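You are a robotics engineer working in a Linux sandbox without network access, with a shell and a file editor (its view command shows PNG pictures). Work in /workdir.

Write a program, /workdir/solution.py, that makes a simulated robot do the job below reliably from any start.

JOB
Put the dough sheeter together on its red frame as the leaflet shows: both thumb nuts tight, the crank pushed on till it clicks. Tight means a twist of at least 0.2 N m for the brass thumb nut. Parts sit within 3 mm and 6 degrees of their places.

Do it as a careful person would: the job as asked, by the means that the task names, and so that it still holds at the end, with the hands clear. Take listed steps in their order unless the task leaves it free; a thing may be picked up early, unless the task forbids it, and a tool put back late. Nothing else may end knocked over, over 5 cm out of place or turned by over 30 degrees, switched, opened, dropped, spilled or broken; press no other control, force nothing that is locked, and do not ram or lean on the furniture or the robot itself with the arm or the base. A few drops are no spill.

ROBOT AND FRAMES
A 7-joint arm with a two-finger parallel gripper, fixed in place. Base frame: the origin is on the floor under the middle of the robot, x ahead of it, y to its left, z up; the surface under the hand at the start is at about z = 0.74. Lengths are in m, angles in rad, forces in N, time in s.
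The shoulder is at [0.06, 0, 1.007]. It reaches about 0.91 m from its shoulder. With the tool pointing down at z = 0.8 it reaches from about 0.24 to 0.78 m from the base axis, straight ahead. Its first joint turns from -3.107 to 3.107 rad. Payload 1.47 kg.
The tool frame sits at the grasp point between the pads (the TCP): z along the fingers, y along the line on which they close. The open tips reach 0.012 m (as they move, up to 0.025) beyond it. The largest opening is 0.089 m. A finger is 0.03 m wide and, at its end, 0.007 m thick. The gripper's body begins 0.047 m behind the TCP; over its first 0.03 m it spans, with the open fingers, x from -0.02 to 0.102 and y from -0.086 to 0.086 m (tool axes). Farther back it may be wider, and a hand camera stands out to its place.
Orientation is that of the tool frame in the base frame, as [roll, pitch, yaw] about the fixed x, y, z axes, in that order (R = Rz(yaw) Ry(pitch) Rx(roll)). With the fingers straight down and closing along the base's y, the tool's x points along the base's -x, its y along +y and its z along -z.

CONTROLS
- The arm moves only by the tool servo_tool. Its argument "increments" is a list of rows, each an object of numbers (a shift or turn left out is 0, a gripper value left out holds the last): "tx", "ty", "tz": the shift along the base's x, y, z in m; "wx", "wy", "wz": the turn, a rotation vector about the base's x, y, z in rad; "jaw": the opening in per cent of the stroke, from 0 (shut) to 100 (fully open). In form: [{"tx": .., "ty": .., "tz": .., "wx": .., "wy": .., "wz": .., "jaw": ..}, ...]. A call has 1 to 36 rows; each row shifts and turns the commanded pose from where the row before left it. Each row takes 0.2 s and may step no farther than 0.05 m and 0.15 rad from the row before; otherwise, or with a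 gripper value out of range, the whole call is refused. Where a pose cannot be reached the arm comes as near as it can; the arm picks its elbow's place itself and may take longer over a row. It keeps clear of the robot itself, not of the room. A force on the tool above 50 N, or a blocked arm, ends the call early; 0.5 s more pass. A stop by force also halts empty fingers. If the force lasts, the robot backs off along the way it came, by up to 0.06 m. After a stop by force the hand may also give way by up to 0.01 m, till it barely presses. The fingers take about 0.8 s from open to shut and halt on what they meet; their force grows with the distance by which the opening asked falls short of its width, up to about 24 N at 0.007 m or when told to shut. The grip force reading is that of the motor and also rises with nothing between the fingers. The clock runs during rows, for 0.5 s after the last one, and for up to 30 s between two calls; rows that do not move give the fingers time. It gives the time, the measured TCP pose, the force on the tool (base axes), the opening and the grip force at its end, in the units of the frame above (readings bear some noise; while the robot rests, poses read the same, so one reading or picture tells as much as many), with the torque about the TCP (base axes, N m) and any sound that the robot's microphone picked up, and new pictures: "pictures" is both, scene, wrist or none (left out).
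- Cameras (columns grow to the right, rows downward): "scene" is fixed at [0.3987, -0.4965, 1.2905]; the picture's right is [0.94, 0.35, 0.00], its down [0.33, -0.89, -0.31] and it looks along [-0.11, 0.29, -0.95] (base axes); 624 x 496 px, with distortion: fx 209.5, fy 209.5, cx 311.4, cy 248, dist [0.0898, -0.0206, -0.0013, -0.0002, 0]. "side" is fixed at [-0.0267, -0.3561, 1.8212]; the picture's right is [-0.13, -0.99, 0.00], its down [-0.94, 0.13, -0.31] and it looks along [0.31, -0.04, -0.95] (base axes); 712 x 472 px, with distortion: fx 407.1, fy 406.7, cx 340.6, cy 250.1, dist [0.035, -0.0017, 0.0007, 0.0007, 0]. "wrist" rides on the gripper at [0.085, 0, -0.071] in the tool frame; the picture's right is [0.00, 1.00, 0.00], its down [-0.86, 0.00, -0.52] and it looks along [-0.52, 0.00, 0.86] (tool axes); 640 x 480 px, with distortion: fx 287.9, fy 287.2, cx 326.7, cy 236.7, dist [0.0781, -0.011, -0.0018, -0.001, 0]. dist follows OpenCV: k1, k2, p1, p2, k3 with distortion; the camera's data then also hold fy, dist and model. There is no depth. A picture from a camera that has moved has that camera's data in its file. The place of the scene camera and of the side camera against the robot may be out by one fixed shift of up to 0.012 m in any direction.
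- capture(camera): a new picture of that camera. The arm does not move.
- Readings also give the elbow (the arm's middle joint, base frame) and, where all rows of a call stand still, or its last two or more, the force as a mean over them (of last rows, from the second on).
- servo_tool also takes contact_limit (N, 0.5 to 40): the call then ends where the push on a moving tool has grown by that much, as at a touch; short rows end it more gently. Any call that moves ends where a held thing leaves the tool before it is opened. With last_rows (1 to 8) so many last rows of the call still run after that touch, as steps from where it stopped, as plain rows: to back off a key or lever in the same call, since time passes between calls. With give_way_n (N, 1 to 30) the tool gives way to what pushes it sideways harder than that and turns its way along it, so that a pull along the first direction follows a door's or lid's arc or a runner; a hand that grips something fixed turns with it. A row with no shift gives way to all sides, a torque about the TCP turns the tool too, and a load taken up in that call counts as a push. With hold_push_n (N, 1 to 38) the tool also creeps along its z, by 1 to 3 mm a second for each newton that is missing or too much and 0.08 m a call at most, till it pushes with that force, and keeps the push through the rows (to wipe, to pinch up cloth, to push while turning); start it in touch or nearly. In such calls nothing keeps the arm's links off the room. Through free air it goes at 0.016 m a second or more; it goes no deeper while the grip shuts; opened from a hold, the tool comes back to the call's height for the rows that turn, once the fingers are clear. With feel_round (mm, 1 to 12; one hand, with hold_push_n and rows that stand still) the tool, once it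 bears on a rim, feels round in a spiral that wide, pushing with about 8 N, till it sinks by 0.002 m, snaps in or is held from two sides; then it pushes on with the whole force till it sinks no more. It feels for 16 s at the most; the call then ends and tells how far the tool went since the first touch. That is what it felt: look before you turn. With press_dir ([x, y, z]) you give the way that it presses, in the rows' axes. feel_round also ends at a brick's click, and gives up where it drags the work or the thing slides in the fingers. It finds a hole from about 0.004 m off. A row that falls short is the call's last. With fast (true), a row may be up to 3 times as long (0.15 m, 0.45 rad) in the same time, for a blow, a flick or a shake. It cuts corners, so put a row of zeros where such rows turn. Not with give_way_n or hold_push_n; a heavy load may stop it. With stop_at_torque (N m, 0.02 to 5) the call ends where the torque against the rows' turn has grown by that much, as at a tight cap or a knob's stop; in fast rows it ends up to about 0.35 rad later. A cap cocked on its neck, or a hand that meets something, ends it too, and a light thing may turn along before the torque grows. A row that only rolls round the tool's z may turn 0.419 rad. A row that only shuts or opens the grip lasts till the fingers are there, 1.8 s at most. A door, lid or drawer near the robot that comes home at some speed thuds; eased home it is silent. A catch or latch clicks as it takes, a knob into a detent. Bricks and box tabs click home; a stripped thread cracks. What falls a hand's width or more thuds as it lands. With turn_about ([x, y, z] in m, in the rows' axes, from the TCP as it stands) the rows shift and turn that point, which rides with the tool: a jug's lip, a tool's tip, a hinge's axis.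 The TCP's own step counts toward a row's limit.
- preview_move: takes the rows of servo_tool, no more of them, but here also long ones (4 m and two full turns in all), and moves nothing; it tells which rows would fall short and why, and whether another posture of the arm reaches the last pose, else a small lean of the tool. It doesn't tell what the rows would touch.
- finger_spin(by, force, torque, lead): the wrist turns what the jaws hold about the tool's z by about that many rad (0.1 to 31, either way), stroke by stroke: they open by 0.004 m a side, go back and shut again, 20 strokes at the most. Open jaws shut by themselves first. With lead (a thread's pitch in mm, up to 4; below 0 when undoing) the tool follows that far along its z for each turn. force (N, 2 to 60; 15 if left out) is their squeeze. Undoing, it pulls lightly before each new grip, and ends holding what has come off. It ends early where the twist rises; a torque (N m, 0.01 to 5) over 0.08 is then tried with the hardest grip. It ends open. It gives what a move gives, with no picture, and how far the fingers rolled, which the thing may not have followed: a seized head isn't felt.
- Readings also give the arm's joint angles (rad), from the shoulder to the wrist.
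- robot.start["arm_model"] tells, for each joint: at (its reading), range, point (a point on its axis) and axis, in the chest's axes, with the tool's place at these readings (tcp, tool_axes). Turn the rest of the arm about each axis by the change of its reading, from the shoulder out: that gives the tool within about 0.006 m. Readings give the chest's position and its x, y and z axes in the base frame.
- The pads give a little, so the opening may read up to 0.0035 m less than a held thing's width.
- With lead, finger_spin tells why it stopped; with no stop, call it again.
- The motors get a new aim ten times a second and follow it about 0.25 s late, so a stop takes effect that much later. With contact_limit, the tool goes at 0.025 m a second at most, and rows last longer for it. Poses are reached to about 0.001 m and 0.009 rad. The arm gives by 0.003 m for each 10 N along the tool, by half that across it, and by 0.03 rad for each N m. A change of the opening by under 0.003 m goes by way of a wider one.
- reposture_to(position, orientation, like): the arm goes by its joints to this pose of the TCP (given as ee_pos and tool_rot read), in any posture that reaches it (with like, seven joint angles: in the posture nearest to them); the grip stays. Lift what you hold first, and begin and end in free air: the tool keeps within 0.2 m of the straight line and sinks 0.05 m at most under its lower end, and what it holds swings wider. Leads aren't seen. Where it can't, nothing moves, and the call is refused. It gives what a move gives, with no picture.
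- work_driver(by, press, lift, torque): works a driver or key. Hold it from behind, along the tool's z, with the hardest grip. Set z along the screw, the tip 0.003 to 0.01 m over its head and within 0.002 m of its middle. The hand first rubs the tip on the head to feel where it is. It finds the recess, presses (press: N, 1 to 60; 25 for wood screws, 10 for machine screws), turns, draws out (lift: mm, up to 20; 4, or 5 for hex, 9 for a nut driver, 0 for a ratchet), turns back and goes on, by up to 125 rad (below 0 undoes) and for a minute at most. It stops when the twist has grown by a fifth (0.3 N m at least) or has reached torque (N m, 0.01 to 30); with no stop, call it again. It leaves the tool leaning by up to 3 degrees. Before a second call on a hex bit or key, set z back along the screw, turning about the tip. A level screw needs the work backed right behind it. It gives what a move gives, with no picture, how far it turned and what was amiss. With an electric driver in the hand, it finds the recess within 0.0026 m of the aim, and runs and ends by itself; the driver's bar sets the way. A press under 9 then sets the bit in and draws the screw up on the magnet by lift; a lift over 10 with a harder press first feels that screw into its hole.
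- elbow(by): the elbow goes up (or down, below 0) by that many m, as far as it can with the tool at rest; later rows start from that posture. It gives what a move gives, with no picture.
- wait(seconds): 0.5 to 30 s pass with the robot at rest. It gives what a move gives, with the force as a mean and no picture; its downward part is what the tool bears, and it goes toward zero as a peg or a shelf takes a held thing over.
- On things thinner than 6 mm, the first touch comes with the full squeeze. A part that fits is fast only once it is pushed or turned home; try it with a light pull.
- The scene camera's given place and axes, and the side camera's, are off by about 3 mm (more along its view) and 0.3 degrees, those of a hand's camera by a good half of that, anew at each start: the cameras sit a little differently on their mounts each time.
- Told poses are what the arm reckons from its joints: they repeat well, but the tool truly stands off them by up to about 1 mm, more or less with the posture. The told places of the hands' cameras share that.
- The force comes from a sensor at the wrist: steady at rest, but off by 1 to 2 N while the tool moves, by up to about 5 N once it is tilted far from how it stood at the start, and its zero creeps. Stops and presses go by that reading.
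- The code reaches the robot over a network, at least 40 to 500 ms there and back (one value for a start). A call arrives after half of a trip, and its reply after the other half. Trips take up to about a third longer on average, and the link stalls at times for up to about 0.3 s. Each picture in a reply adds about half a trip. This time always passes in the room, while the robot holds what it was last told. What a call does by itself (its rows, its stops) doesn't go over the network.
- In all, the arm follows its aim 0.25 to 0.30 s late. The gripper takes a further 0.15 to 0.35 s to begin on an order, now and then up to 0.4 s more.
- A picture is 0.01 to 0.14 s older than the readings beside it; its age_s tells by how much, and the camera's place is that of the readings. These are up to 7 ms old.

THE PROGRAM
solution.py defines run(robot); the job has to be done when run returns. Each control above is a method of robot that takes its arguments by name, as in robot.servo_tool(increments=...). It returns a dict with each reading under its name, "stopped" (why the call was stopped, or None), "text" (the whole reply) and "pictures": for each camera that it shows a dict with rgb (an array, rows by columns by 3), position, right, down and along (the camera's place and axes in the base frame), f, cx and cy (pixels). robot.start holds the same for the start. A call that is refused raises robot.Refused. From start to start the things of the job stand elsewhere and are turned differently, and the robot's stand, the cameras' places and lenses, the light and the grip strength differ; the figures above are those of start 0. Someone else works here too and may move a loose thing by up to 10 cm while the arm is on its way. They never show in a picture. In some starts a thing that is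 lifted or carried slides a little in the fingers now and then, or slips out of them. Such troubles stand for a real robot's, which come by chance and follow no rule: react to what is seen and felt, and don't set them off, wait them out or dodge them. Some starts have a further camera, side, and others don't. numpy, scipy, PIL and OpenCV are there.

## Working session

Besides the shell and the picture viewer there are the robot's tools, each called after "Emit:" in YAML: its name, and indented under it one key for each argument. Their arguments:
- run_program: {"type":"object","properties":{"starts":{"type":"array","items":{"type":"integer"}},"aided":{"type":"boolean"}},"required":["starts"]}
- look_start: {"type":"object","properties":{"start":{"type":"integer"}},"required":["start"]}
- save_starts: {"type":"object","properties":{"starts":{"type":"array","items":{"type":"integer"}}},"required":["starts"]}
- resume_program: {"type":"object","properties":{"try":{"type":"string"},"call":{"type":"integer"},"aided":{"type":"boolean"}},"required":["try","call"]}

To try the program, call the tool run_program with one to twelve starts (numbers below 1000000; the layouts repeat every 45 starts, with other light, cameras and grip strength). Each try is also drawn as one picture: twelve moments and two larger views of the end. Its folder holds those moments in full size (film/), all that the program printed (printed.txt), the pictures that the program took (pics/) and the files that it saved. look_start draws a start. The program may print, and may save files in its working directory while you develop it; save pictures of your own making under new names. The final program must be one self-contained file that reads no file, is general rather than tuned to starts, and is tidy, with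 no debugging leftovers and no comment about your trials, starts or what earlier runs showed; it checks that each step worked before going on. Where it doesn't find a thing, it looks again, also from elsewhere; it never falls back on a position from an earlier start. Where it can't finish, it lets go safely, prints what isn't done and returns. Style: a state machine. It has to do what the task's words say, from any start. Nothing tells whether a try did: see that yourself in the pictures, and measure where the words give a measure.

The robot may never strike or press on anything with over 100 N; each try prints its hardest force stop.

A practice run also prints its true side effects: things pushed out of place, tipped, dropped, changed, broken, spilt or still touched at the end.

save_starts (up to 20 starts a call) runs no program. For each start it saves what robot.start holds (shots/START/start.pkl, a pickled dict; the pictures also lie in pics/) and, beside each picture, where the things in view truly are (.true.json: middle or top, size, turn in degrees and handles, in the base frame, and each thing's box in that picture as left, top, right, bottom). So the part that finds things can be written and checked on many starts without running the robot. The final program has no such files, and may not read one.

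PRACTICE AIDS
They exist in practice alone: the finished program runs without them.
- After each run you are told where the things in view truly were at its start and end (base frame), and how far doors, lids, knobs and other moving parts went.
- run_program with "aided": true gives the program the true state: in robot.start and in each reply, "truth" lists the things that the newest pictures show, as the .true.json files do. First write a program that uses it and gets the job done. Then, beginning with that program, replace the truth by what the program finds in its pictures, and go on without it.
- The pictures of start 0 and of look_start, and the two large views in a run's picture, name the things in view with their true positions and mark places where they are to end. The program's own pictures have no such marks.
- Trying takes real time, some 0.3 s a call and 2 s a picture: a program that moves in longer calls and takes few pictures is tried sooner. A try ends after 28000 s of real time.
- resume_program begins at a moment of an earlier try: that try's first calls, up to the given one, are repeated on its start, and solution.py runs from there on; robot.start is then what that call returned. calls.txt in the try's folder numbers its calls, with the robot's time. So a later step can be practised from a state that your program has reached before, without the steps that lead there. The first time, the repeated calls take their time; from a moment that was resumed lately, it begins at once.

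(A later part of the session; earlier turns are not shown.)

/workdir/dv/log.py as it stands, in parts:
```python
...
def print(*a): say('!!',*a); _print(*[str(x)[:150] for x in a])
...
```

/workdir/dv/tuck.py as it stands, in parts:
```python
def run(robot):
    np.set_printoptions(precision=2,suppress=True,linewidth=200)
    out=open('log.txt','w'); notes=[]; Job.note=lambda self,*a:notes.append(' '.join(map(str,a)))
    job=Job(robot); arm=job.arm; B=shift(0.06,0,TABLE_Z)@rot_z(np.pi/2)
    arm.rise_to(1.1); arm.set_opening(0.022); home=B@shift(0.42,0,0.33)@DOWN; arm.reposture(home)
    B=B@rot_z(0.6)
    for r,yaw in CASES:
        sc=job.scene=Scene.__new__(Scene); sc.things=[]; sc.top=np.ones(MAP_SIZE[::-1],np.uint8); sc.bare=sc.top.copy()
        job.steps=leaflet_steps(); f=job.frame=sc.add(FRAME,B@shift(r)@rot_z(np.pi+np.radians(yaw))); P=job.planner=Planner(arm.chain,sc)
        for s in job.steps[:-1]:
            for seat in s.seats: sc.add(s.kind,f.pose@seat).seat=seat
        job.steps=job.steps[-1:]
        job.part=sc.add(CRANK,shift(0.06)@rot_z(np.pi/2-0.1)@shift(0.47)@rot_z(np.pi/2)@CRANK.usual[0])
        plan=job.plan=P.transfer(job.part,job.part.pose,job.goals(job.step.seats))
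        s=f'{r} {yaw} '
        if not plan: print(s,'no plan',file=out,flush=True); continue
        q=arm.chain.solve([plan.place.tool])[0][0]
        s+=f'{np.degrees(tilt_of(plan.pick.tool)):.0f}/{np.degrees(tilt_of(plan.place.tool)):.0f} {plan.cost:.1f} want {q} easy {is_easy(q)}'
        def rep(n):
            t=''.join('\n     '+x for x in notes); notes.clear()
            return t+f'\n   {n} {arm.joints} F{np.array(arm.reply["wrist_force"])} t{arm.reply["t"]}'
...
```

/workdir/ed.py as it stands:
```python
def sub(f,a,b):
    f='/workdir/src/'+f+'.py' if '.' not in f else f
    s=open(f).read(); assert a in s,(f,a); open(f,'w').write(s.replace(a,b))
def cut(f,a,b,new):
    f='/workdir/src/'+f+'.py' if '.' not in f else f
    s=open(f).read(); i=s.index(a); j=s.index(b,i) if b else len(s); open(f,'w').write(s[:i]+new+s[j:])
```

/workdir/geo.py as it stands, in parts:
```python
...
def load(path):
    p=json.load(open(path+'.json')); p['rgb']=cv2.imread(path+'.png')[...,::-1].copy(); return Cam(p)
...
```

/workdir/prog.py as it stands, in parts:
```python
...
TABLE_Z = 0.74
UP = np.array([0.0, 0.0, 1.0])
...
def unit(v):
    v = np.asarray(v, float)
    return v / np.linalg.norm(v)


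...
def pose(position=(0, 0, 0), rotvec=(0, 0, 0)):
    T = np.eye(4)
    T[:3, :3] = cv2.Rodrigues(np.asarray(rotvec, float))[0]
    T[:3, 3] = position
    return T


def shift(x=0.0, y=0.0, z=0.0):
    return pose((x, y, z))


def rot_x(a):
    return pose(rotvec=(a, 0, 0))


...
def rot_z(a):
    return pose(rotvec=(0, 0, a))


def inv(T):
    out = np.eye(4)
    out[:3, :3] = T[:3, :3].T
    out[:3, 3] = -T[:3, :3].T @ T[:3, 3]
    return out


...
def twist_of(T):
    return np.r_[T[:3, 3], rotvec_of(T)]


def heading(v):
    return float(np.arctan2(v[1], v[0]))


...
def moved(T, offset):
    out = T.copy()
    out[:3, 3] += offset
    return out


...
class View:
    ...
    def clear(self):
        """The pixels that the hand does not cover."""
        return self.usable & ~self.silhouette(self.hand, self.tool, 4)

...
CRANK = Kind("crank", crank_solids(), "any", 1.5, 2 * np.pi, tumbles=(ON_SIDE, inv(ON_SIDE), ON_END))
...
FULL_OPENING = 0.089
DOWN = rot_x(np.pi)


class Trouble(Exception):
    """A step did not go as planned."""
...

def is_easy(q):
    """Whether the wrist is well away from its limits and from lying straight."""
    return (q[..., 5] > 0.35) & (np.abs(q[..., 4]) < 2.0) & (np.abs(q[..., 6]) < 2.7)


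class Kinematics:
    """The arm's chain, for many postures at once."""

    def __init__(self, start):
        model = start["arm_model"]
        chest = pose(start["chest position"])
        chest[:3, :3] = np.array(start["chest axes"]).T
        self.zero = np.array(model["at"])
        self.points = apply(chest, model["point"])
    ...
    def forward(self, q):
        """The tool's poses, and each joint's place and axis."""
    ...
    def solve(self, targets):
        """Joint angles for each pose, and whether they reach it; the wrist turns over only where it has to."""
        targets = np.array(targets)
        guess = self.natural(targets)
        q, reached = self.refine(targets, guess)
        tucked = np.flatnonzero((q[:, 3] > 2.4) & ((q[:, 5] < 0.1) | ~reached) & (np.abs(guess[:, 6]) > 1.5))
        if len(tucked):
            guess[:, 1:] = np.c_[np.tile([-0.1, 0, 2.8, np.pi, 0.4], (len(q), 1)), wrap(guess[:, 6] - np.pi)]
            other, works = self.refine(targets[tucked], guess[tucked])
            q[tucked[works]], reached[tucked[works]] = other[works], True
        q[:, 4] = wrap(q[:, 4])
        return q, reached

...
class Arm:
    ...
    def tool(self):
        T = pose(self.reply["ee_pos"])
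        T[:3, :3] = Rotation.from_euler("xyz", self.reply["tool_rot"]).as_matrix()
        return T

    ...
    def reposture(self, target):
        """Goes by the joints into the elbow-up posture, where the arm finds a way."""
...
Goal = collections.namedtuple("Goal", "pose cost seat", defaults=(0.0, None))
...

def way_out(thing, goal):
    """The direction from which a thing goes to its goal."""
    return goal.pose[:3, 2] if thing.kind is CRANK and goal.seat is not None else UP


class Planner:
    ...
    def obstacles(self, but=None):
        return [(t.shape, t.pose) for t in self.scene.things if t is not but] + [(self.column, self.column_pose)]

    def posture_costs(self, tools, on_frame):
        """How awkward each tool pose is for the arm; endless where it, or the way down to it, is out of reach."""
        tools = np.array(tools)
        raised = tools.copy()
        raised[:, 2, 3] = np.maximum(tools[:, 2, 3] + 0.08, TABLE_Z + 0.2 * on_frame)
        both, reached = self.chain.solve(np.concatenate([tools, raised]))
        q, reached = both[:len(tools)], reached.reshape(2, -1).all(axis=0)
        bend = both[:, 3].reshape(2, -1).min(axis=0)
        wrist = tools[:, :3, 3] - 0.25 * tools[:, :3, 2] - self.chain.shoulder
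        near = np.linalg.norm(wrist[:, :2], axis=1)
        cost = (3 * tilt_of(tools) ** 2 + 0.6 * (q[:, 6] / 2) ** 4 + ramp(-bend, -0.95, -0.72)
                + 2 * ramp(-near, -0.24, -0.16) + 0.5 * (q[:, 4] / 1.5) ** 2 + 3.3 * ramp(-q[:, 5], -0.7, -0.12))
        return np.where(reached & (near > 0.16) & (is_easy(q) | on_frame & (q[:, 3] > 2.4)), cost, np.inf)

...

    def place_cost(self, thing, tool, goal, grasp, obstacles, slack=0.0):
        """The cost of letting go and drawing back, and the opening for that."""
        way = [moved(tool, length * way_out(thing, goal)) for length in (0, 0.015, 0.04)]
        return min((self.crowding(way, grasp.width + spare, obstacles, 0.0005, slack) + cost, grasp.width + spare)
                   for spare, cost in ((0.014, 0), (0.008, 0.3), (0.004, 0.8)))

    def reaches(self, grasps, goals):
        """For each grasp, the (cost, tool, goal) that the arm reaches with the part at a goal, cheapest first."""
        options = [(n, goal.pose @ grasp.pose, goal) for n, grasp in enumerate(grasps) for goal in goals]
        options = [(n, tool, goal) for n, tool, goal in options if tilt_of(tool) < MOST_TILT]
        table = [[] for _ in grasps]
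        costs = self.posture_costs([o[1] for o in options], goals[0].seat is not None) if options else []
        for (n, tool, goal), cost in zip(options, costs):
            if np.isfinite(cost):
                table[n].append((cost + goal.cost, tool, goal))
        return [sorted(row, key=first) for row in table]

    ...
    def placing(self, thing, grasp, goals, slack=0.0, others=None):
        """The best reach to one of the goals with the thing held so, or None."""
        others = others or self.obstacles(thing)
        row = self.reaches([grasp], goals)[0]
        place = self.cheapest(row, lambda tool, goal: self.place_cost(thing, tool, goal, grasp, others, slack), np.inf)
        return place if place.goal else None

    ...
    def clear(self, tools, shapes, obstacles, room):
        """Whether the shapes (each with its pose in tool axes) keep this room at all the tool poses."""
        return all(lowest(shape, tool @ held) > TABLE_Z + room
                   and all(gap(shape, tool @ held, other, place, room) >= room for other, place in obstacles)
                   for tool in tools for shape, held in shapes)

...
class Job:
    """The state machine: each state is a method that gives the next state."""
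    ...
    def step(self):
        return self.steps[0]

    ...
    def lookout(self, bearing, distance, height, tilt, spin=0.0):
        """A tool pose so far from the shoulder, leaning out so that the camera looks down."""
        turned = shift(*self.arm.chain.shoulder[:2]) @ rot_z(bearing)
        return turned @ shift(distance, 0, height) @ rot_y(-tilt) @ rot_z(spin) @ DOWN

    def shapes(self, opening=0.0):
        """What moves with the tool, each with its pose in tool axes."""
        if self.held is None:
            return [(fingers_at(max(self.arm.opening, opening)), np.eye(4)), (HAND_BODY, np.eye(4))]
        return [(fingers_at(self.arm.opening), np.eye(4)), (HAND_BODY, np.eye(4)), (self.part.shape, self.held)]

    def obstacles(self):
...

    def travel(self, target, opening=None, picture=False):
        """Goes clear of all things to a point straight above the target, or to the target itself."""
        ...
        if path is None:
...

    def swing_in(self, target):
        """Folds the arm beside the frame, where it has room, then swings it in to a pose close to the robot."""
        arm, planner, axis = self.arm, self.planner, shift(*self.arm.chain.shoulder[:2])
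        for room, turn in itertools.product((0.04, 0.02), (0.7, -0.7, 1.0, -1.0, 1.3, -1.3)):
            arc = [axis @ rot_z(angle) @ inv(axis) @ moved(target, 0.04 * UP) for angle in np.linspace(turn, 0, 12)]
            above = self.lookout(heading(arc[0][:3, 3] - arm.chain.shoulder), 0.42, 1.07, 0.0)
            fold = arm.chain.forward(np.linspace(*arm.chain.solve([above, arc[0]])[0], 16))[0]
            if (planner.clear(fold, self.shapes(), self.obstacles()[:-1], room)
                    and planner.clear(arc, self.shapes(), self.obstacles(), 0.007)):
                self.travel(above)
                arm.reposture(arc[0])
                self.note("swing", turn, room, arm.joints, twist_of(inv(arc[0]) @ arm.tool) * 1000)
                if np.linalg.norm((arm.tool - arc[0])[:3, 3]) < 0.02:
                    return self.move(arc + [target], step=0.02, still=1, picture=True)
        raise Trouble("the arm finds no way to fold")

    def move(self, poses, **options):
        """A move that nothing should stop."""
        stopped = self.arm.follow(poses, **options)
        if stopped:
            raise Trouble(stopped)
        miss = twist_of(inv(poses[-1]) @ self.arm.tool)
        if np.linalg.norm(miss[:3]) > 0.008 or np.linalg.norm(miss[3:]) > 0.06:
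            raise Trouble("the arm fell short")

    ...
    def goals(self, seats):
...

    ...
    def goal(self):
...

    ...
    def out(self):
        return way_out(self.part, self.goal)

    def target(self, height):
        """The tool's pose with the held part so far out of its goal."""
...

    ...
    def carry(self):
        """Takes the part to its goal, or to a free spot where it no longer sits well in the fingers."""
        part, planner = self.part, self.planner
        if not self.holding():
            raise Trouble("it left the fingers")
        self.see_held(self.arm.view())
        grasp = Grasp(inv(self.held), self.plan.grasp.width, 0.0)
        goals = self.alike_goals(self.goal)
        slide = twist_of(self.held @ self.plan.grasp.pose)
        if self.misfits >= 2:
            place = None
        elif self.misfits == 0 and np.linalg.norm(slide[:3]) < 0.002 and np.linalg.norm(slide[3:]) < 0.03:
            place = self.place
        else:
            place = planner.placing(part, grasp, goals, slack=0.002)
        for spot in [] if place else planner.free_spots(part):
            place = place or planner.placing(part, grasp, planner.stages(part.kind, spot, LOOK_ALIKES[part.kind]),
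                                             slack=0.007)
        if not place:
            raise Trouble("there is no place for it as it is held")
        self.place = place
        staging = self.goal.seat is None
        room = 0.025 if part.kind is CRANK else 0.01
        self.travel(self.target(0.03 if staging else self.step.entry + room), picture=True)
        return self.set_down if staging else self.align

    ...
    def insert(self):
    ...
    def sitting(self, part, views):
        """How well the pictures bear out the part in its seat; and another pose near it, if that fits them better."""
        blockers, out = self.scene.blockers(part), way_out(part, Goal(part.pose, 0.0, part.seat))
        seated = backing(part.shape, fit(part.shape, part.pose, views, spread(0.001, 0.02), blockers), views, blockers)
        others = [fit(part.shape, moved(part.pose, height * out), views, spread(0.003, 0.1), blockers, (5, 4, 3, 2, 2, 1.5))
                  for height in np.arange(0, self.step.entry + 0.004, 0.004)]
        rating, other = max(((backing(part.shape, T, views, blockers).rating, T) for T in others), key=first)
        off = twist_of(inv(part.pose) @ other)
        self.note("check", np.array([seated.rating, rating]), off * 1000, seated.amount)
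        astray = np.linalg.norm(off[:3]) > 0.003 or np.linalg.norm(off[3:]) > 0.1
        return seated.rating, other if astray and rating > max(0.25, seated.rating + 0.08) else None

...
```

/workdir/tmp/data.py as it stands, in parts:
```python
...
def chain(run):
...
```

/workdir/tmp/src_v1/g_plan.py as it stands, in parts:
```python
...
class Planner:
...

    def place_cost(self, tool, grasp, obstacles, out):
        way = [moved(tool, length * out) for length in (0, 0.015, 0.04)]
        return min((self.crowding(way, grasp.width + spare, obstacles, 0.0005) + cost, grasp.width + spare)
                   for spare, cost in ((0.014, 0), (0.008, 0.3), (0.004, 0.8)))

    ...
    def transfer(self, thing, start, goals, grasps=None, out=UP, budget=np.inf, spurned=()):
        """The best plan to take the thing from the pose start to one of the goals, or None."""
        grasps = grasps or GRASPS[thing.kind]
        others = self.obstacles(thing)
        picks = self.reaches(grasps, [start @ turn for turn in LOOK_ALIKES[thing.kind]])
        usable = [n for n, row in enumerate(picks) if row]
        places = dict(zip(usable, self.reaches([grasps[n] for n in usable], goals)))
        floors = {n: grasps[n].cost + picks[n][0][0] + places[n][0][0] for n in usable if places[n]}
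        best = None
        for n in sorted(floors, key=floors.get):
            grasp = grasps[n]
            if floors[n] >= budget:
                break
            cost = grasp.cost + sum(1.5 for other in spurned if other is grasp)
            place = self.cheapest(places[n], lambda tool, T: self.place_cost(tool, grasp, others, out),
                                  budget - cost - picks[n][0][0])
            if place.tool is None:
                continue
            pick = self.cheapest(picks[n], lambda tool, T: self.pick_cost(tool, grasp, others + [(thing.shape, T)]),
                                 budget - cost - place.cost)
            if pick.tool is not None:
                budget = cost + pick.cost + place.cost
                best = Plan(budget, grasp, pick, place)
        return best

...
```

```bash
cd /workdir; cat runs/029_start7/log.txt
```

```text
0.45 20 50/40 9.2 want [ 1.98 -0.2  -0.01  2.9   2.04  0.38  0.63] easy False
   FAIL [ 0.62  0.38  1.87  1.97 -0.15  1.38 -0.25] F[ 0.  -0.3 -1.1] t15.9 Trouble('the arm fell short') out of reach, approached as far as the arm can: row 14 (row 14: the arm would meet the robot's body; short by 0.023 m and 0.052 rad) home 0.000
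0.52 -15 40/50 7.9 want [ 2.36 -0.    0.01  2.76 -2.44  0.55 -0.32] easy False
   FAIL [ 0.78  0.42  1.75  2.   -0.15  1.28 -0.46] F[ 0.  -0.3 -1. ] t30.0 Trouble('the arm fell short') out of reach, approached as far as the arm can: row 15 (row 15: the arm would meet the robot's body; short by 0.03 m and 0.035 rad) home 0.000
0.6 -4 30/60 7.5 want [ 2.28  0.67 -0.    2.72  0.16 -1.29  0.05] easy False
   FAIL [ 1.19  0.87  1.96  1.93 -0.69  1.59  0.8 ] F[ 0.   0.2 -0.5] t46.0 Trouble('the arm fell short') out of reach, approached as far as the arm can: row 22 (row 22: the arm would meet the robot's body; short by 0.016 m and 0.07 rad) home 0.000
0.43 0 60/30 13.9 want [ 2.17 -0.18 -0.    2.78  3.14 -0.02  0.  ] easy False
   FAIL [ 1.09  0.49 -0.07  1.93  0.93  1.46 -2.5 ] F[-0.8 -0.4  1.2] t55.0 Trouble('the arm finds no way to fold')  home 0.000
0.43 10 60/30 11.9 want [ 2.29 -0.23 -0.03  2.88  2.22  0.04  0.85] easy False
   FAIL [ 0.69  0.38  1.8   1.95 -0.11  1.4  -0.31] F[ 0.  -0.4 -0.7] t72.0 Trouble('the arm fell short') out of reach, approached as far as the arm can: row 15 (row 15: the arm would meet the robot's body; short by 0.011 m and 0.017 rad) home 0.000
0.45 -10 60/30 11.4 want [ 2.06 -0.16  0.02  2.81 -2.2   0.05 -0.86] easy False
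   FAIL [ 0.85  0.46  1.75  1.96 -0.15  1.4  -0.35] F[ 0.1 -0.1 -1.1] t86.9 Trouble('the arm fell short') out of reach, approached as far as the arm can: row 16 (row 16: the arm would meet the robot's body; short by 0.021 m and 0.035 rad) home 0.000
0.47 0 60/30 12.2 want [ 2.17 -0.06 -0.    2.64  3.14 -0.03  0.  ] easy False
   FAIL [ 0.81  0.44  1.76  1.95 -0.15  1.4  -0.32] F[ 0.3 -0.1 -0.7] t102.3 Trouble('the arm fell short') out of reach, approached as far as the arm can: row 16 (row 16: the arm would meet the robot's body; short by 0.032 m and 0.07 rad) home 0.001
0.48 -9 50/40 10.7 want [ 2.17 -0.12  0.04  2.79 -2.61  0.25 -0.36] easy False
   FAIL [ 0.75  0.41  1.78  1.97 -0.12  1.36 -0.43] F[ 0.  -0.2 -0.9] t116.7 Trouble('the arm fell short') out of reach, approached as far as the arm can: row 15 (row 15: the arm would meet the robot's body; short by 0.007 m and 0.017 rad) home 0.001
0.47 -20 50/40 8.8 want [ 2.34 -0.13  0.01  2.83 -2.06  0.38 -0.63] easy False
   FAIL [ 0.8   0.45  1.77  1.97 -0.15  1.36 -0.4 ] F[ 0.3 -0.6 -0.8] t131.3 Trouble('the arm fell short') out of reach, approached as far as the arm can: row 16 (row 16: the arm would meet the robot's body; short by 0.02 m and 0.035 rad) home 0.000
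0.5 -5 40/50 9.8 want [ 2.24 -0.08 -0.    2.85 -2.9   0.5  -0.12] easy False
   FAIL [ 0.73  0.41  1.8   1.99 -0.16  1.31 -0.41] F[ 0.2  0.  -1.1] t145.5 Trouble('the arm fell short') out of reach, approached as far as the arm can: row 14 (row 14: the arm would meet the robot's body; short by 0.009 m and 0.017 rad) home 0.000
0.53 0 40/50 9.6 want [ 2.17 -0.   -0.    2.75  3.14  0.48 -0.  ] easy False
   FAIL [ 0.78  0.43  1.78  1.99 -0.2   1.32 -0.34] F[ 0.1  0.  -0.7] t160.3 Trouble('the arm fell short') out of reach, approached as far as the arm can: row 15 (row 15: the arm would meet the robot's body; short by 0.021 m and 0.035 rad) home 0.001
0.57 3 30/60 8.1 want [ 2.1   0.68 -0.02  2.8  -0.13 -1.39 -0.04] easy False
   FAIL [ 1.09  0.79  1.94  1.94 -0.63  1.54  0.77] F[ 0.5  0.5 -0.8] t175.8 Trouble('the arm fell short') out of reach, approached as far as the arm can: row 21 (row 21: the arm would meet the robot's body; short by 0.018 m and 0.087 rad) home 0.001
0.44 35 40/50 5.8 want [ 1.56 -0.04  0.    2.83  1.61  0.8   0.47] easy True
     swing -0.7 0.04 [ 0.67 -0.26  0.01  2.9   1.31  0.9   0.66] [ 0.25  0.25  0.01 -1.24  1.66  1.98]
   travel [ 1.01 -0.08  0.38  2.86  1.46  0.89  0.45] F[-0.6  0.4  1.2] t195.0
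   align [ 1.05 -0.06  0.43  2.85  1.54  0.85  0.46] F[-0.6  0.   1.2] t196.9 [0.35 0.34 3.59] in [ 0.66  1.43  0.56 -1.21 -1.66 -3.6 ] None
   out [ 0.99 -0.63  0.3   2.86  1.16  1.24  0.98] F[-0.4  0.2  0.7] t205.8 z0.93 home 0.000
0.5 -35 40/50 5.9 want [ 2.66  0.09 -0.01  2.66 -1.69  0.75 -0.51] easy True
     swing 0.7 0.04 [-2.68 -0.11 -0.11  2.75 -1.46  0.83 -0.67] [ 0.12 -0.38  0.02  0.32 -1.34 -1.07]
   FAIL [-2.8  -0.14 -0.69  2.74 -1.49  0.89 -0.66] F[-0.1  1.   2.1] t238.8 Trouble('the arm fell short') out of reach, approached as far as the arm can: row 24 (row 24: the arm would meet the robot's body; short by 0.012 m and 0.0 rad) home 0.340
```

View /workdir/runs/029_start7/film.png

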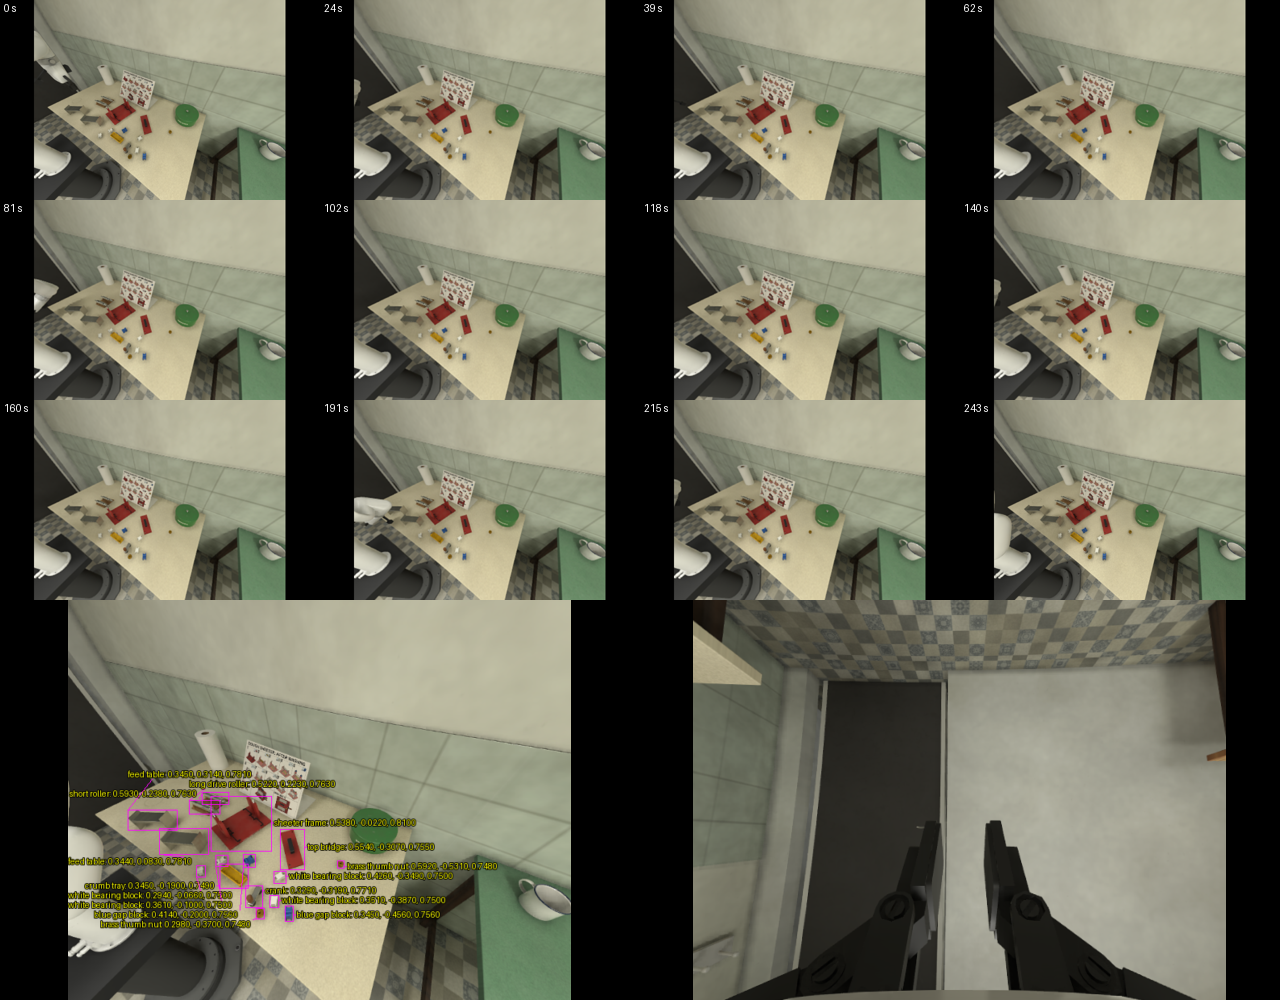

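```bash
cd /workdir; cat res.py; cat build.py; ls runs | tail -30; cd tmp; python3 - <<'EOF'
from data import *
import pickle,glob
for r in ('020_start0','020_start3','023_start1'):
    f=sorted(glob.glob(f'../runs/{r}/st_*.pkl'),key=lambda s:int(s.split('_')[-1][:-4]))[-1]
    d=pickle.load(open(f,'rb')); print(f)
    for n,p,s in d['things']:
        if s is None: print('  ',n,p[:3,3].round(2),round(np.degrees(heading(p[:3,3]-[0.06,0,0]))),round(np.linalg.norm(p[:2,3]-[0.06,0]),2))
EOF
tail -3 ../runs/020_start0/calls.txt ../runs/020_start3/calls.txt ../runs/023_start1/calls.txt | cut -c1-200
```

```text
# res.py RUN CALL [STATE] [extra dev files]: builds solution.py that resumes from a saved state
import sys,pickle,base64,zlib,subprocess
run,call=sys.argv[1:3]; rest=sys.argv[3:]
state=[a for a in rest if not a.endswith('.py')]; files=[a for a in rest if a.endswith('.py')]
d=pickle.load(open(f'/workdir/runs/{run}/st_{call}.pkl','rb')); d['model']=pickle.load(open('/workdir/shots/0/start.pkl','rb'))['arm_model']
open('/workdir/tmp/frozen.py','w').write(f"import pickle,base64,zlib\nFROZEN=pickle.loads(zlib.decompress(base64.b64decode({base64.b64encode(zlib.compress(pickle.dumps(d)))!r})))\nCALL0={call}\nSTATE={state[0] if state else None!r}\n")
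subprocess.run(['python3','/workdir/build.py','/workdir/tmp/frozen.py',*files,'/workdir/dv/log.py']); print(d['state'])
import glob,sys
s=''.join(open(f).read() for f in sorted(glob.glob('/workdir/src/*.py')))
open('/workdir/prog.py','w').write(s)
for f in sys.argv[1:]: s+='\n'+open(f).read()
open('/workdir/solution.py','w').write(s)
013_start0
013_start2
014_start0
014_start2
015_start2
016_start2
017_start2
018_start2
019_start0
019_start1
019_start3
019_start4
020_start0
020_start1
020_start3
020_start4
021_start4
022_start7
023_start1
023_start10
023_start4
023_start6
023_start7
023_start8
024_start7
025_start7
026_start7
027_start7
028_start7
029_start7
../runs/020_start0/st_323.pkl
   frame [ 0.47 -0.37  0.74] -42 0.55
   leaflet [ 0.57 -0.51  0.74] -45 0.72
   tin [ 0.26 -0.93  0.74] -78 0.95
   roller rest [ 0.7  -0.16  0.74] -14 0.66
../runs/020_start3/st_247.pkl
   frame [0.59 0.01 0.74] 1 0.53
   leaflet [ 0.76 -0.03  0.74] -2 0.7
   tin [ 0.84 -0.53  0.74] -34 0.94
   roller rest [0.6  0.32 0.74] 31 0.63
../runs/023_start1/st_250.pkl
   frame [ 0.56 -0.05  0.74] -6 0.5
   leaflet [ 0.74 -0.06  0.74] -5 0.68
   tin [ 0.84 -0.58  0.74] -37 0.97
   roller rest [0.65 0.27 0.74] 24 0.65tail: option used in invalid context -- 3
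```

```bash
cd /workdir; tail -n 3 runs/020_start0/calls.txt | cut -c1-200; python3 - <<'EOF'
from ed import *
f='/workdir/dv/tuck.py'
sub(f,"    job=Job(robot); arm=job.arm; B=shift(0.06,0,TABLE_Z)@rot_z(np.pi/2)","    robot.start.setdefault('arm_model',MODEL)\n    job=Job(robot); arm=job.arm; B=shift(0.06,0,TABLE_Z)@rot_z(0.35)")
sub(f,"    B=B@rot_z(0.6)\n","")
sub(f,"rot_z(np.pi/2-0.1)@shift(0.47)","rot_z(-0.25 if yaw%2 else 1.0)@shift(0.45)")
import pickle
m=pickle.load(open('/workdir/shots/0/start.pkl','rb'))['arm_model']
open(f,'a').write(f'MODEL={m!r}\n')
EOF
python3 build.py dv/tuck.py; tail -n 1 dv/tuck.py | cut -c1-300
```

```text
322 1491.7 s servo_tool
323 1495.6 s servo_tool
324 1496.8 s servo_tool
MODEL={'at': [-0.44628, -0.06545, 0.0185, 2.00975, 0.0014, 1.19782, 2.71224], 'range': [[-3.05433, 3.05433], [-2.02458, 2.05949], [-3.05433, 3.05433], [-0.05236, 3.15905], [-3.05433, 3.05433], [-1.65806, 3.10669], [-3.05433, 3.05433]], 'point': [[0.06, 0.0, 0.0], [0.06, 0.0, 0.0], [0.0427, 0.0083, 0
```

Emit:
resume_program:
  try: "020_start0"
  call: 324

```text
start 0: the program ran to its end; ended at 1943 s after 140 calls; force stops 0; side effects: none; picture: runs/030_start0/film.png
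truly, at the start (base frame, m): sheeter frame middle [0.467, -0.375, 0.81], turned -147.0 degrees; crumb tray middle [0.275, -0.341, 0.749], turned 60.0 degrees; long drive roller middle [0.671, -0.132, 0.763], turned -59.0 degrees; short roller middle [0.718, -0.188, 0.763], turned -59.0 degrees; white bearing block middle [0.388, -0.583, 0.75], turned 32.0 degrees; white bearing block middle [0.279, -0.518, 0.75], turned -100.0 degrees; blue gap block middle [0.247, -0.202, 0.756], turned 46.0 degrees; feed table middle [0.374, -0.157, 0.781], turned 170.0 degrees; white bearing block middle [0.026, -0.66, 0.75], turned 41.0 degrees; white bearing block middle [0.048, -0.552, 0.75], turned -166.0 degrees; blue gap block middle [-0.017, -0.471, 0.756], turned 35.0 degrees; feed table middle [0.572, 0.006, 0.781], turned -25.0 degrees; top bridge middle [0.242, -0.724, 0.755], turned -122.0 degrees; brass thumb nut middle [0.23, -0.469, 0.748], turned -41.0 degrees; brass thumb nut middle [0.2, -0.398, 0.748], turned -47.0 degrees; crank middle [0.128, -0.631, 0.771], turned -21.0 degrees
truly, at the end (base frame, m): sheeter frame middle [0.467, -0.375, 0.81], turned -147.0 degrees; crumb tray middle [0.467, -0.376, 0.761], turned -147.0 degrees; long drive roller middle [0.475, -0.37, 0.804], turned 123.0 degrees; short roller middle [0.466, -0.375, 0.835], turned -57.0 degrees; white bearing block middle [0.4, -0.419, 0.794], turned 33.0 degrees; white bearing block middle [0.534, -0.331, 0.845], turned -146.0 degrees; blue gap block middle [0.4, -0.419, 0.82], turned 33.0 degrees; feed table middle [0.439, -0.334, 0.793], turned -147.0 degrees; white bearing block middle [0.534, -0.331, 0.794], turned -147.0 degrees; white bearing block middle [0.399, -0.419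, 0.845], turned -147.0 degrees; blue gap block middle [0.534, -0.331, 0.82], turned 33.0 degrees; feed table middle [0.494, -0.417, 0.793], turned -147.0 degrees; top bridge middle [0.467, -0.376, 0.871], turned 33.0 degrees; brass thumb nut middle [0.546, -0.35, 0.872], turned -30.0 degrees; brass thumb nut middle [0.387, -0.399, 0.872], turned -63.0 degrees; crank middle [0.575, -0.304, 0.783], turned 126.0 degrees
```

```bash
cd /workdir; cat runs/030_start0/log.txt | cut -c1-260
```

```text
0.45 20 50/40 9.3 want [ 0.16 -0.2  -0.01  2.9   2.05  0.38  0.63] easy False
     swing 0.7 0.04 [ 0.54 -0.21  0.27  1.96  0.05  1.39 -0.05] [ -230.84   -66.49  -108.24  -896.57   253.89 -2453.94]
     swing -0.7 0.04 [-0.06 -0.23 -0.43  1.97 -0.1   1.38  0.09] [ -230.34   -66.06  -108.13  -889.78   254.8  -2455.46]
     swing 1.0 0.04 [ 0.69 -0.22  0.41  1.96  0.09  1.39 -0.08] [ -230.55   -66.3   -107.82  -896.93   252.44 -2452.41]
     swing -1.0 0.04 [-0.2  -0.25 -0.58  1.96 -0.13  1.39  0.11] [ -230.96   -65.52  -107.61  -892.46   244.06 -2458.02]
     swing 1.3 0.04 [ 0.88 -0.24  0.5   1.96  0.11  1.39 -0.09] [ -230.06   -66.43  -108.1   -895.27   262.   -2452.58]
     swing -1.3 0.04 [-1.   -0.2  -0.14  1.96 -0.02  1.39  0.02] [ -230.87   -65.91  -107.42  -892.42   244.46 -2451.42]
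     swing 0.7 0.02 [ 0.13 -0.26  0.63  1.96  0.15  1.39 -0.13] [ -230.64   -66.03  -107.49  -892.22   260.66 -2456.77]
     swing -0.7 0.02 [-0.47 -0.2  -0.07  1.96 -0.01  1.38  0.01] [ -231.03   -66.86  -107.55  -889.68   245.55 -2451.52]
     swing 1.0 0.02 [ 0.77 -0.21  0.34  1.96  0.06  1.39 -0.07] [ -231.62   -66.85  -107.32  -901.09   259.08 -2459.94]
     swing -1.0 0.02 [-0.14 -0.25 -0.63  1.96 -0.14  1.4   0.13] [ -230.62   -67.26  -107.5   -892.26   248.11 -2448.84]
     swing 1.3 0.02 [ 0.92 -0.23  0.46  1.96  0.1   1.38 -0.09] [ -230.79   -66.57  -107.36  -889.36   253.55 -2455.38]
     swing -1.3 0.02 [-0.6  -0.23 -0.49  1.96 -0.12  1.39  0.1 ] [ -230.26   -65.87  -107.68  -892.58   257.8  -2456.11]
   FAIL [-0.6  -0.23 -0.49  1.96 -0.12  1.39  0.1 ] F[-0.3 -0.1  0.4] t1580.6 Trouble('the arm finds no way to fold') out of reach, approached as far as the arm can: row 1 home 0.002
0.52 -15 40/50 7.9 want [ 0.54 -0.    0.01  2.76 -2.44  0.55 -0.32] easy False
     swing 0.7 0.04 [ 1.23 -0.3   0.05  2.91 -2.21  0.45 -0.55] [-0.43 -0.16  0.05  2.22 -3.34 -2.81]
   travel [ 0.87 -0.11 -0.25  2.89 -2.35  0.6  -0.36] F[-2.4 -0.7 -0.1] t1602.5
   align [ 0.84 -0.06 -0.27  2.83 -2.4   0.57 -0.34] F[-1.8 -0.5 -0.6] t1604.4 [-0.94 -3.66  0.38] in [-0.31  0.46 -0.75 -0.15  3.34 -2.3 ] None
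   out [ 0.65 -0.71 -0.16  2.99 -1.56  0.4  -1.37] F[-1.9 -0.8 -0.1] t1612.8 z0.93 home 0.001
0.6 -4 30/60 7.5 want [ 0.46  0.67 -0.    2.72  0.16 -1.29  0.05] easy False
     swing 0.7 0.02 [ 1.09  0.48  0.11  2.9   0.21 -1.29  0.01] [ 0.05 -0.29 -0.01  0.78 -2.17  5.11]
   travel [ 0.68  0.7  -0.19  2.83  0.16 -1.4   0.21] F[-2.3 -1.   0. ] t1635.4
   align [ 0.67  0.69 -0.2   2.78  0.14 -1.34  0.19] F[-2.8 -0.9 -0.3] t1637.0 [-2.43 -0.2   0.8 ] in [ 0.05 -1.27  0.84 -2.43 -0.2   0.8 ] None
   out [ 0.76 -0.09 -0.17  3.01  0.37 -0.84 -0.11] F[-2.5 -1.6 -0.1] t1645.6 z0.93 home 0.001
0.43 0 60/30 14.8 want [ 0.35 -0.18  0.    2.78 -3.14 -0.02 -0.  ] easy False
   FAIL [ 0.33  0.45  0.24  2.01  0.82  1.36 -2.47] F[ 0.2  0.2 -1.1] t1655.2 Trouble('the arm finds no way to fold')  home 0.001
0.43 10  no plan
0.45 -10 50/40 11.7 want [ 0.38 -0.21  0.03  2.89 -2.55  0.26 -0.39] easy False
   FAIL [ 0.42  0.34  0.2   2.07  0.77  1.25 -2.41] F[ 0.2  0.  -0.2] t1666.8 Trouble('the arm finds no way to fold')  home 0.001
0.47 0 50/40 12.3 want [ 0.35 -0.14  0.    2.8  -3.14  0.22 -0.  ] easy False
     swing -0.7 0.04 [-0.3  -0.45 -0.12  2.91 -3.01  0.02 -0.2 ] [-0.21  0.56  0.45 -0.64  0.13  3.52]
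   travel [ 0.69 -0.32 -0.47  2.94 -2.97  0.21 -0.35] F[-1.8 -1.2  0. ] t1692.0
   align [ 0.75 -0.24 -0.49  2.88 -2.98  0.23 -0.29] F[-2.1 -1.1  0.4] t1693.9 [1.66 5.87 5.03] in [-0.25  0.09  0.17 -0.85  1.87 -0.31] None
   out [ 0.11 -0.68  0.02  2.78 -2.71 -0.38 -0.56] F[-2.2 -0.9  0.2] t1702.4 z0.93 home 0.000
0.48 -9 50/40 10.7 want [ 0.35 -0.11  0.04  2.79 -2.61  0.25 -0.36] easy False
     swing 0.7 0.04 [ 0.99 -0.44  0.03  2.95 -2.3   0.1  -0.73] [-0.05 -0.12  0.71  1.26 -3.87  1.02]
   travel [ 0.66 -0.27 -0.29  2.94 -2.47  0.29 -0.55] F[-2.3 -1.4  0.2] t1725.1
   align [ 0.69 -0.2  -0.32  2.88 -2.53  0.29 -0.48] F[-2.3 -1.   0. ] t1726.9 [ 0.73  1.88 -4.28] in [-0.15  0.43 -0.68  1.57  1.88  5.04] None
   out [-0.49 -0.88  0.57  2.84 -2.08 -0.59 -0.9 ] F[-1.7 -1.1 -0.3] t1735.2 z0.93 home 0.001
0.47 -20 40/50 7.8 want [ 0.68 -0.11  0.    2.9  -2.18  0.63 -0.38] easy False
     swing 0.7 0.04 [ 1.47 -0.46  0.01  3.06 -1.83  0.58 -0.7 ] [-0.    0.5   0.32 -2.56 -1.34  0.86]
   travel [ 1.11 -0.23 -0.31  3.01 -2.02  0.73 -0.46] F[-2.  -0.5  0.5] t1757.0
   align [ 1.07 -0.18 -0.35  2.96 -2.11  0.69 -0.44] F[-2.  -0.5  0. ] t1758.7 [-5.91 -1.65  2.32] in [-0.24 -0.16 -0.33  4.96 -4.63 -5.57] None
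   out [ 1.03 -0.97 -0.22  3.1  -1.3   0.82 -1.41] F[-2.1 -0.2 -0.4] t1767.0 z0.93 home 0.001
0.5 -5 40/50 10.0 want [ 0.42 -0.08 -0.    2.85 -2.89  0.5  -0.12] easy False
     swing 0.7 0.04 [ 1.09 -0.41  0.02  2.98 -2.8   0.31 -0.23] [ 0.25 -0.29  0.01 -0.72 -3.34  0.73]
   travel [ 0.66 -0.22 -0.25  2.98 -2.83  0.52 -0.21] F[-2.3 -1.5  0.3] t1790.2
   align [ 0.66 -0.15 -0.26  2.92 -2.85  0.52 -0.19] F[-2.7 -1.4 -0.1] t1791.8 [-1.28 -1.64  5.54] in [ 0.06  0.05 -0.22  0.39 -1.66 -2.31] None
   out [ 0.13 -0.72  0.08  2.89 -2.44 -0.14 -0.7 ] F[-2.4 -1.1 -0.2] t1800.4 z0.93 home 0.000
0.53 0 40/50 9.7 want [ 0.35 -0.    0.    2.75 -3.14  0.48 -0.  ] easy False
     swing 0.7 0.04 [ 1.29 -0.3  -0.29  2.87 -3.07  0.32 -0.15] [ 0.01 -0.07  0.15 -2.21 -1.34  2.83]
   travel [ 1.18 -0.18 -0.91  2.89 -3.06  0.5  -0.23] F[-2.2 -1.4  0.3] t1825.8
   align [ 1.48 -0.15 -1.2   2.82 -3.05  0.49 -0.24] F[-2.2 -0.9 -0.2] t1827.5 [-2.55 -1.65  4.25] in [-0.24  0.92  0.77 -2.4  -1.66 -4.89] None
   out [ 0.49 -0.61 -0.44  2.85 -2.33 -0.02 -1.14] F[-2.3 -0.9  0.1] t1836.7 z0.93 home 0.001
0.57 3 30/60 8.1 want [ 0.28  0.69 -0.02  2.8  -0.13 -1.39 -0.04] easy False
     swing 0.7 0.02 [ 0.95  0.48 -0.02  2.99 -0.15 -1.38 -0.05] [ 0.4  -0.59  0.99  0.42 -3.19 -2.33]
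   travel [ 0.53  0.77 -0.29  2.89 -0.17 -1.57  0.14] F[-2.6 -1.3 -0.4] t1864.4
   align [ 0.55  0.73 -0.28  2.85 -0.14 -1.48  0.14] F[-2.9 -0.7 -0.4] t1866.2 [5.08 3.8  3.28] in [ 0.24 -0.46 -0.26 -3.94 -5.18  3.34] None
   out [ 0.56 -0.22 -0.36  3.12 -0.18 -0.8  -0.05] F[-2.8 -1.4 -0.7] t1874.6 z0.93 home 0.000
0.44 35 40/50 5.9 want [-0.26 -0.04  0.    2.83  1.61  0.8   0.47] easy True
     swing -0.7 0.04 [-1.11 -0.26 -0.04  2.9   1.31  0.89  0.66] [ 0.33  0.25 -0.23 -2.02 -1.35  4.67]
   travel [-0.7  -0.07  0.27  2.86  1.46  0.88  0.46] F[-2.2 -1.6 -0.3] t1893.2
   align [-0.65 -0.07  0.31  2.85  1.54  0.85  0.46] F[-2.3 -1.6 -0.2] t1894.8 [-1.45 -1.65  3.6 ] in [ 0.49  0.42 -1.   -0.02  3.34 -3.58] None
   out [-0.72 -0.62  0.2   2.86  1.12  1.18  1.  ] F[-2.3 -0.8 -0.1] t1903.4 z0.93 home 0.001
0.5 -35 40/50 6.0 want [ 0.84  0.09 -0.01  2.66 -1.69  0.76 -0.51] easy True
     swing 0.7 0.04 [ 1.61 -0.11  0.06  2.75 -1.45  0.81 -0.67] [-1.05 -0.17  0.32 -1.94 -1.34 -0.3 ]
   travel [ 1.21  0.06 -0.23  2.71 -1.56  0.8  -0.5 ] F[-1.7 -0.7  0. ] t1927.1
   align [ 1.16  0.07 -0.26  2.69 -1.63  0.76 -0.5 ] F[-1.7 -0.3 -0.4] t1929.0 [-3.96 -1.66  0.27] in [ 0.46  1.12 -1.05 -3.96 -1.66  0.27] None
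   out [ 1.21 -0.43 -0.2   2.74 -1.23  0.98 -1.04] F[-1.5  0.2 -0.4] t1937.4 z0.93 home 0.001
```

```bash
cd /workdir; cat > tmp/e1.py <<'EOF'
import sys; sys.path.insert(0,'/workdir')
from ed import *
sub('g_plan','''def way_out(thing, goal):
    """The direction from which a thing goes to its goal."""
    return goal.pose[:3, 2] if thing.kind is CRANK and goal.seat is not None else UP
''','''def way_out(goal):
    """The direction from which a thing goes to its goal: from above, or along its axis where that lies level."""
    return goal.pose[:3, 2] if goal.seat is not None and abs(goal.seat[2, 2]) < 0.5 else UP


def before(tool, goal):
    """A tool pose that lies on the way to a goal."""
    if way_out(goal) is not UP:
        return moved(tool, 0.04 * way_out(goal) + 0.01 * UP)
    return moved(tool, max(0.08, 0 if goal.seat is None else TABLE_Z + 0.2 - tool[2, 3]) * UP)
''')
cut('g_plan','    def posture_costs','        q, reached = both','''    def posture_costs(self, tools, goals):
        """How awkward each tool pose is for the arm; endless where it, or the way to it, is out of reach."""
        tools, on_frame = np.array(tools), goals[0].seat is not None
        both, reached = self.chain.solve([*tools, *map(before, tools, goals)])
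''')
sub('g_plan','''self.posture_costs([o[1] for o in options], goals[0].seat is not None)''','''self.posture_costs([o[1] for o in options], [o[2] for o in options])''')
sub('g_plan','def place_cost(self, thing, tool,','def place_cost(self, tool,')
sub('g_plan','self.place_cost(thing, tool','self.place_cost(tool')
sub('g_plan','way_out(thing, goal)','way_out(goal)')
sub('g_plan','(is_easy(q) | on_frame & (q[:, 3] > 2.4))','(easy | on_frame & (q[:, 3] > FOLDED))')
sub('g_plan','''        return np.where(reached & (near''','''        easy = (q[:, 5] > 0.35) & (np.abs(q[:, 4]) < 2.0) & (np.abs(q[:, 6]) < 2.7)
        return np.where(reached & (near''')
cut('f_arm','def is_easy','class Kinematics','')
sub('f_arm','(q[:, 3] > 2.4)','(q[:, 3] > FOLDED)')
sub('f_arm','DOWN = rot_x(np.pi)\n','FOLDED = 2.4\nDOWN = rot_x(np.pi)\n')
sub('h_job','way_out(self.part, self.goal)','way_out(self.goal)')
sub('h_job','way_out(part, Goal(','way_out(Goal(')
cut('h_job','    def swing_in','    def move(self','''    def swing_in(self, target):
        """Folds the arm beside the frame, where it has room, then swings it in to a pose close to the robot."""
        arm, shoulder, things = self.arm, self.arm.chain.shoulder, self.obstacles()[:-1]
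        for turn in (0.7, -0.7, 1.0, -1.0, 1.3, -1.3):
            arc = [shift(*shoulder) @ rot_z(angle) @ shift(*-shoulder) @ moved(target, 0.01 * UP)
                   for angle in np.linspace(turn, 0, 12)]
            outward = unit((arc[0][:3, 3] - shoulder) * [1, 1, 0])
            above, beside = self.lookout(heading(outward), 0.42, 1.07, 0.0), moved(arc[0], 0.05 * (outward + UP))
            fold = arm.chain.forward(np.linspace(*arm.chain.solve([above, beside])[0], 16))[0]
            if self.planner.clear(fold, self.shapes(), things, 0.03) and self.planner.clear(arc, self.shapes(), things, 0.008):
                self.travel(above)
                arm.reposture(beside)
                self.note("swing", turn, arm.joints, twist_of(inv(beside) @ arm.tool) * 1000)
                if np.linalg.norm((arm.tool - beside)[:3, 3]) < 0.02:
                    self.move(arc + [target], step=0.02, still=1, picture=True)
                    return
        raise Trouble("the arm finds no way to fold")

''')
sub('h_job','''        room = 0.025 if part.kind is CRANK else 0.01
        self.travel(self.target(0.03 if staging else self.step.entry + room), picture=True)
''','''        target = self.target(0.03 if staging else self.step.entry + (0.01 if self.out is UP else 0.025))
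        if self.out is not UP and self.arm.chain.solve([target])[0][0, 3] > FOLDED:
            self.swing_in(target)
        else:
            self.travel(target, picture=True)
''')
EOF
python3 tmp/e1.py; grep -n "way_out\|posture_costs\|place_cost" src/*.py tmp/dry.py; sed -i 's/^CASES=.*/CASES=[(0.45,20),(0.43,0),(0.43,10),(0.45,-10),(0.43,-19),(0.47,0),(0.52,-15),(0.55,0),(0.43,30),(0.58,25),(0.44,-55),(0.43,85)]/' dv/tuck.py; python3 build.py dv/tuck.py
```

```text
src/g_plan.py:66:def way_out(goal):
src/g_plan.py:73:    if way_out(goal) is not UP:
src/g_plan.py:74:        return moved(tool, 0.04 * way_out(goal) + 0.01 * UP)
src/g_plan.py:90:    def posture_costs(self, tools, goals):
src/g_plan.py:125:    def place_cost(self, tool, goal, grasp, obstacles, slack=0.0):
src/g_plan.py:127:        way = [moved(tool, length * way_out(goal)) for length in (0, 0.015, 0.04)]
src/g_plan.py:136:        costs = self.posture_costs([o[1] for o in options], [o[2] for o in options]) if options else []
src/g_plan.py:155:        place = self.cheapest(row, lambda tool, goal: self.place_cost(tool, goal, grasp, others, slack), np.inf)
src/g_plan.py:176:            place = self.cheapest(places[n], lambda tool, goal: self.place_cost(tool, goal, grasp, others),
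src/h_job.py:228:        return way_out(self.goal)
src/h_job.py:572:        blockers, out = self.scene.blockers(part), way_out(Goal(part.pose, 0.0, part.seat))
```

Emit:
resume_program:
  try: "020_start0"
  call: 324

```text
start 0: the program crashed; ended at 1501 s after 3 calls; force stops 0; side effects: none; picture: runs/031_start0/film.png
truly, at the start (base frame, m): sheeter frame middle [0.467, -0.375, 0.81], turned -147.0 degrees; crumb tray middle [0.275, -0.341, 0.749], turned 60.0 degrees; long drive roller middle [0.671, -0.132, 0.763], turned -59.0 degrees; short roller middle [0.718, -0.188, 0.763], turned -59.0 degrees; white bearing block middle [0.388, -0.583, 0.75], turned 32.0 degrees; white bearing block middle [0.279, -0.518, 0.75], turned -100.0 degrees; blue gap block middle [0.247, -0.202, 0.756], turned 46.0 degrees; feed table middle [0.374, -0.157, 0.781], turned 170.0 degrees; white bearing block middle [0.026, -0.66, 0.75], turned 41.0 degrees; white bearing block middle [0.048, -0.552, 0.75], turned -166.0 degrees; blue gap block middle [-0.017, -0.471, 0.756], turned 35.0 degrees; feed table middle [0.572, 0.006, 0.781], turned -25.0 degrees; top bridge middle [0.242, -0.724, 0.755], turned -122.0 degrees; brass thumb nut middle [0.23, -0.469, 0.748], turned -41.0 degrees; brass thumb nut middle [0.2, -0.398, 0.748], turned -47.0 degrees; crank middle [0.128, -0.631, 0.771], turned -21.0 degrees
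truly, at the end (base frame, m): sheeter frame middle [0.467, -0.375, 0.81], turned -147.0 degrees; crumb tray middle [0.467, -0.376, 0.761], turned -147.0 degrees; white bearing block middle [0.4, -0.419, 0.794], turned 33.0 degrees; blue gap block middle [0.4, -0.419, 0.82], turned 33.0 degrees; feed table middle [0.439, -0.334, 0.793], turned -147.0 degrees; feed table middle [0.494, -0.417, 0.793], turned -147.0 degrees; top bridge middle [0.467, -0.376, 0.871], turned 33.0 degrees; brass thumb nut middle [0.546, -0.35, 0.872], turned -30.0 degrees; brass thumb nut middle [0.387, -0.399, 0.872], turned -63.0 degrees; crank middle [0.575, -0.304, 0.783], turned 126.0 degrees
Traceback (most recent call last):
  File "solution.py", line 1961, in run
    s+=f'{np.degrees(tilt_of(plan.pick.tool)):.0f}/{np.degrees(tilt_of(plan.place.tool)):.0f} {plan.cost:.1f} want {q} easy {is_easy(q)}'
                                                                                                                             ^^^^^^^
NameError: name 'is_easy' is not defined
```

```bash
cd /workdir; sed -i 's/ easy {is_easy(q)}//' dv/tuck.py; python3 build.py dv/tuck.py
```

```text
(no output)
```

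Emit:
resume_program:
  try: "020_start0"
  call: 324

```text
start 0: the program ran to its end; ended at 1794 s after 92 calls; force stops 0; side effects: none; picture: runs/032_start0/film.png
truly, at the start (base frame, m): sheeter frame middle [0.467, -0.375, 0.81], turned -147.0 degrees; crumb tray middle [0.275, -0.341, 0.749], turned 60.0 degrees; long drive roller middle [0.671, -0.132, 0.763], turned -59.0 degrees; short roller middle [0.718, -0.188, 0.763], turned -59.0 degrees; white bearing block middle [0.388, -0.583, 0.75], turned 32.0 degrees; white bearing block middle [0.279, -0.518, 0.75], turned -100.0 degrees; blue gap block middle [0.247, -0.202, 0.756], turned 46.0 degrees; feed table middle [0.374, -0.157, 0.781], turned 170.0 degrees; white bearing block middle [0.026, -0.66, 0.75], turned 41.0 degrees; white bearing block middle [0.048, -0.552, 0.75], turned -166.0 degrees; blue gap block middle [-0.017, -0.471, 0.756], turned 35.0 degrees; feed table middle [0.572, 0.006, 0.781], turned -25.0 degrees; top bridge middle [0.242, -0.724, 0.755], turned -122.0 degrees; brass thumb nut middle [0.23, -0.469, 0.748], turned -41.0 degrees; brass thumb nut middle [0.2, -0.398, 0.748], turned -47.0 degrees; crank middle [0.128, -0.631, 0.771], turned -21.0 degrees
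truly, at the end (base frame, m): sheeter frame middle [0.467, -0.375, 0.81], turned -147.0 degrees; crumb tray middle [0.467, -0.376, 0.761], turned -147.0 degrees; white bearing block middle [0.4, -0.419, 0.794], turned 33.0 degrees; blue gap block middle [0.4, -0.419, 0.82], turned 33.0 degrees; feed table middle [0.439, -0.334, 0.793], turned -147.0 degrees; feed table middle [0.494, -0.417, 0.793], turned -147.0 degrees; top bridge middle [0.467, -0.376, 0.871], turned 33.0 degrees; brass thumb nut middle [0.546, -0.35, 0.872], turned -30.0 degrees; brass thumb nut middle [0.387, -0.399, 0.872], turned -63.0 degrees; crank middle [0.575, -0.304, 0.783], turned 126.0 degrees
```

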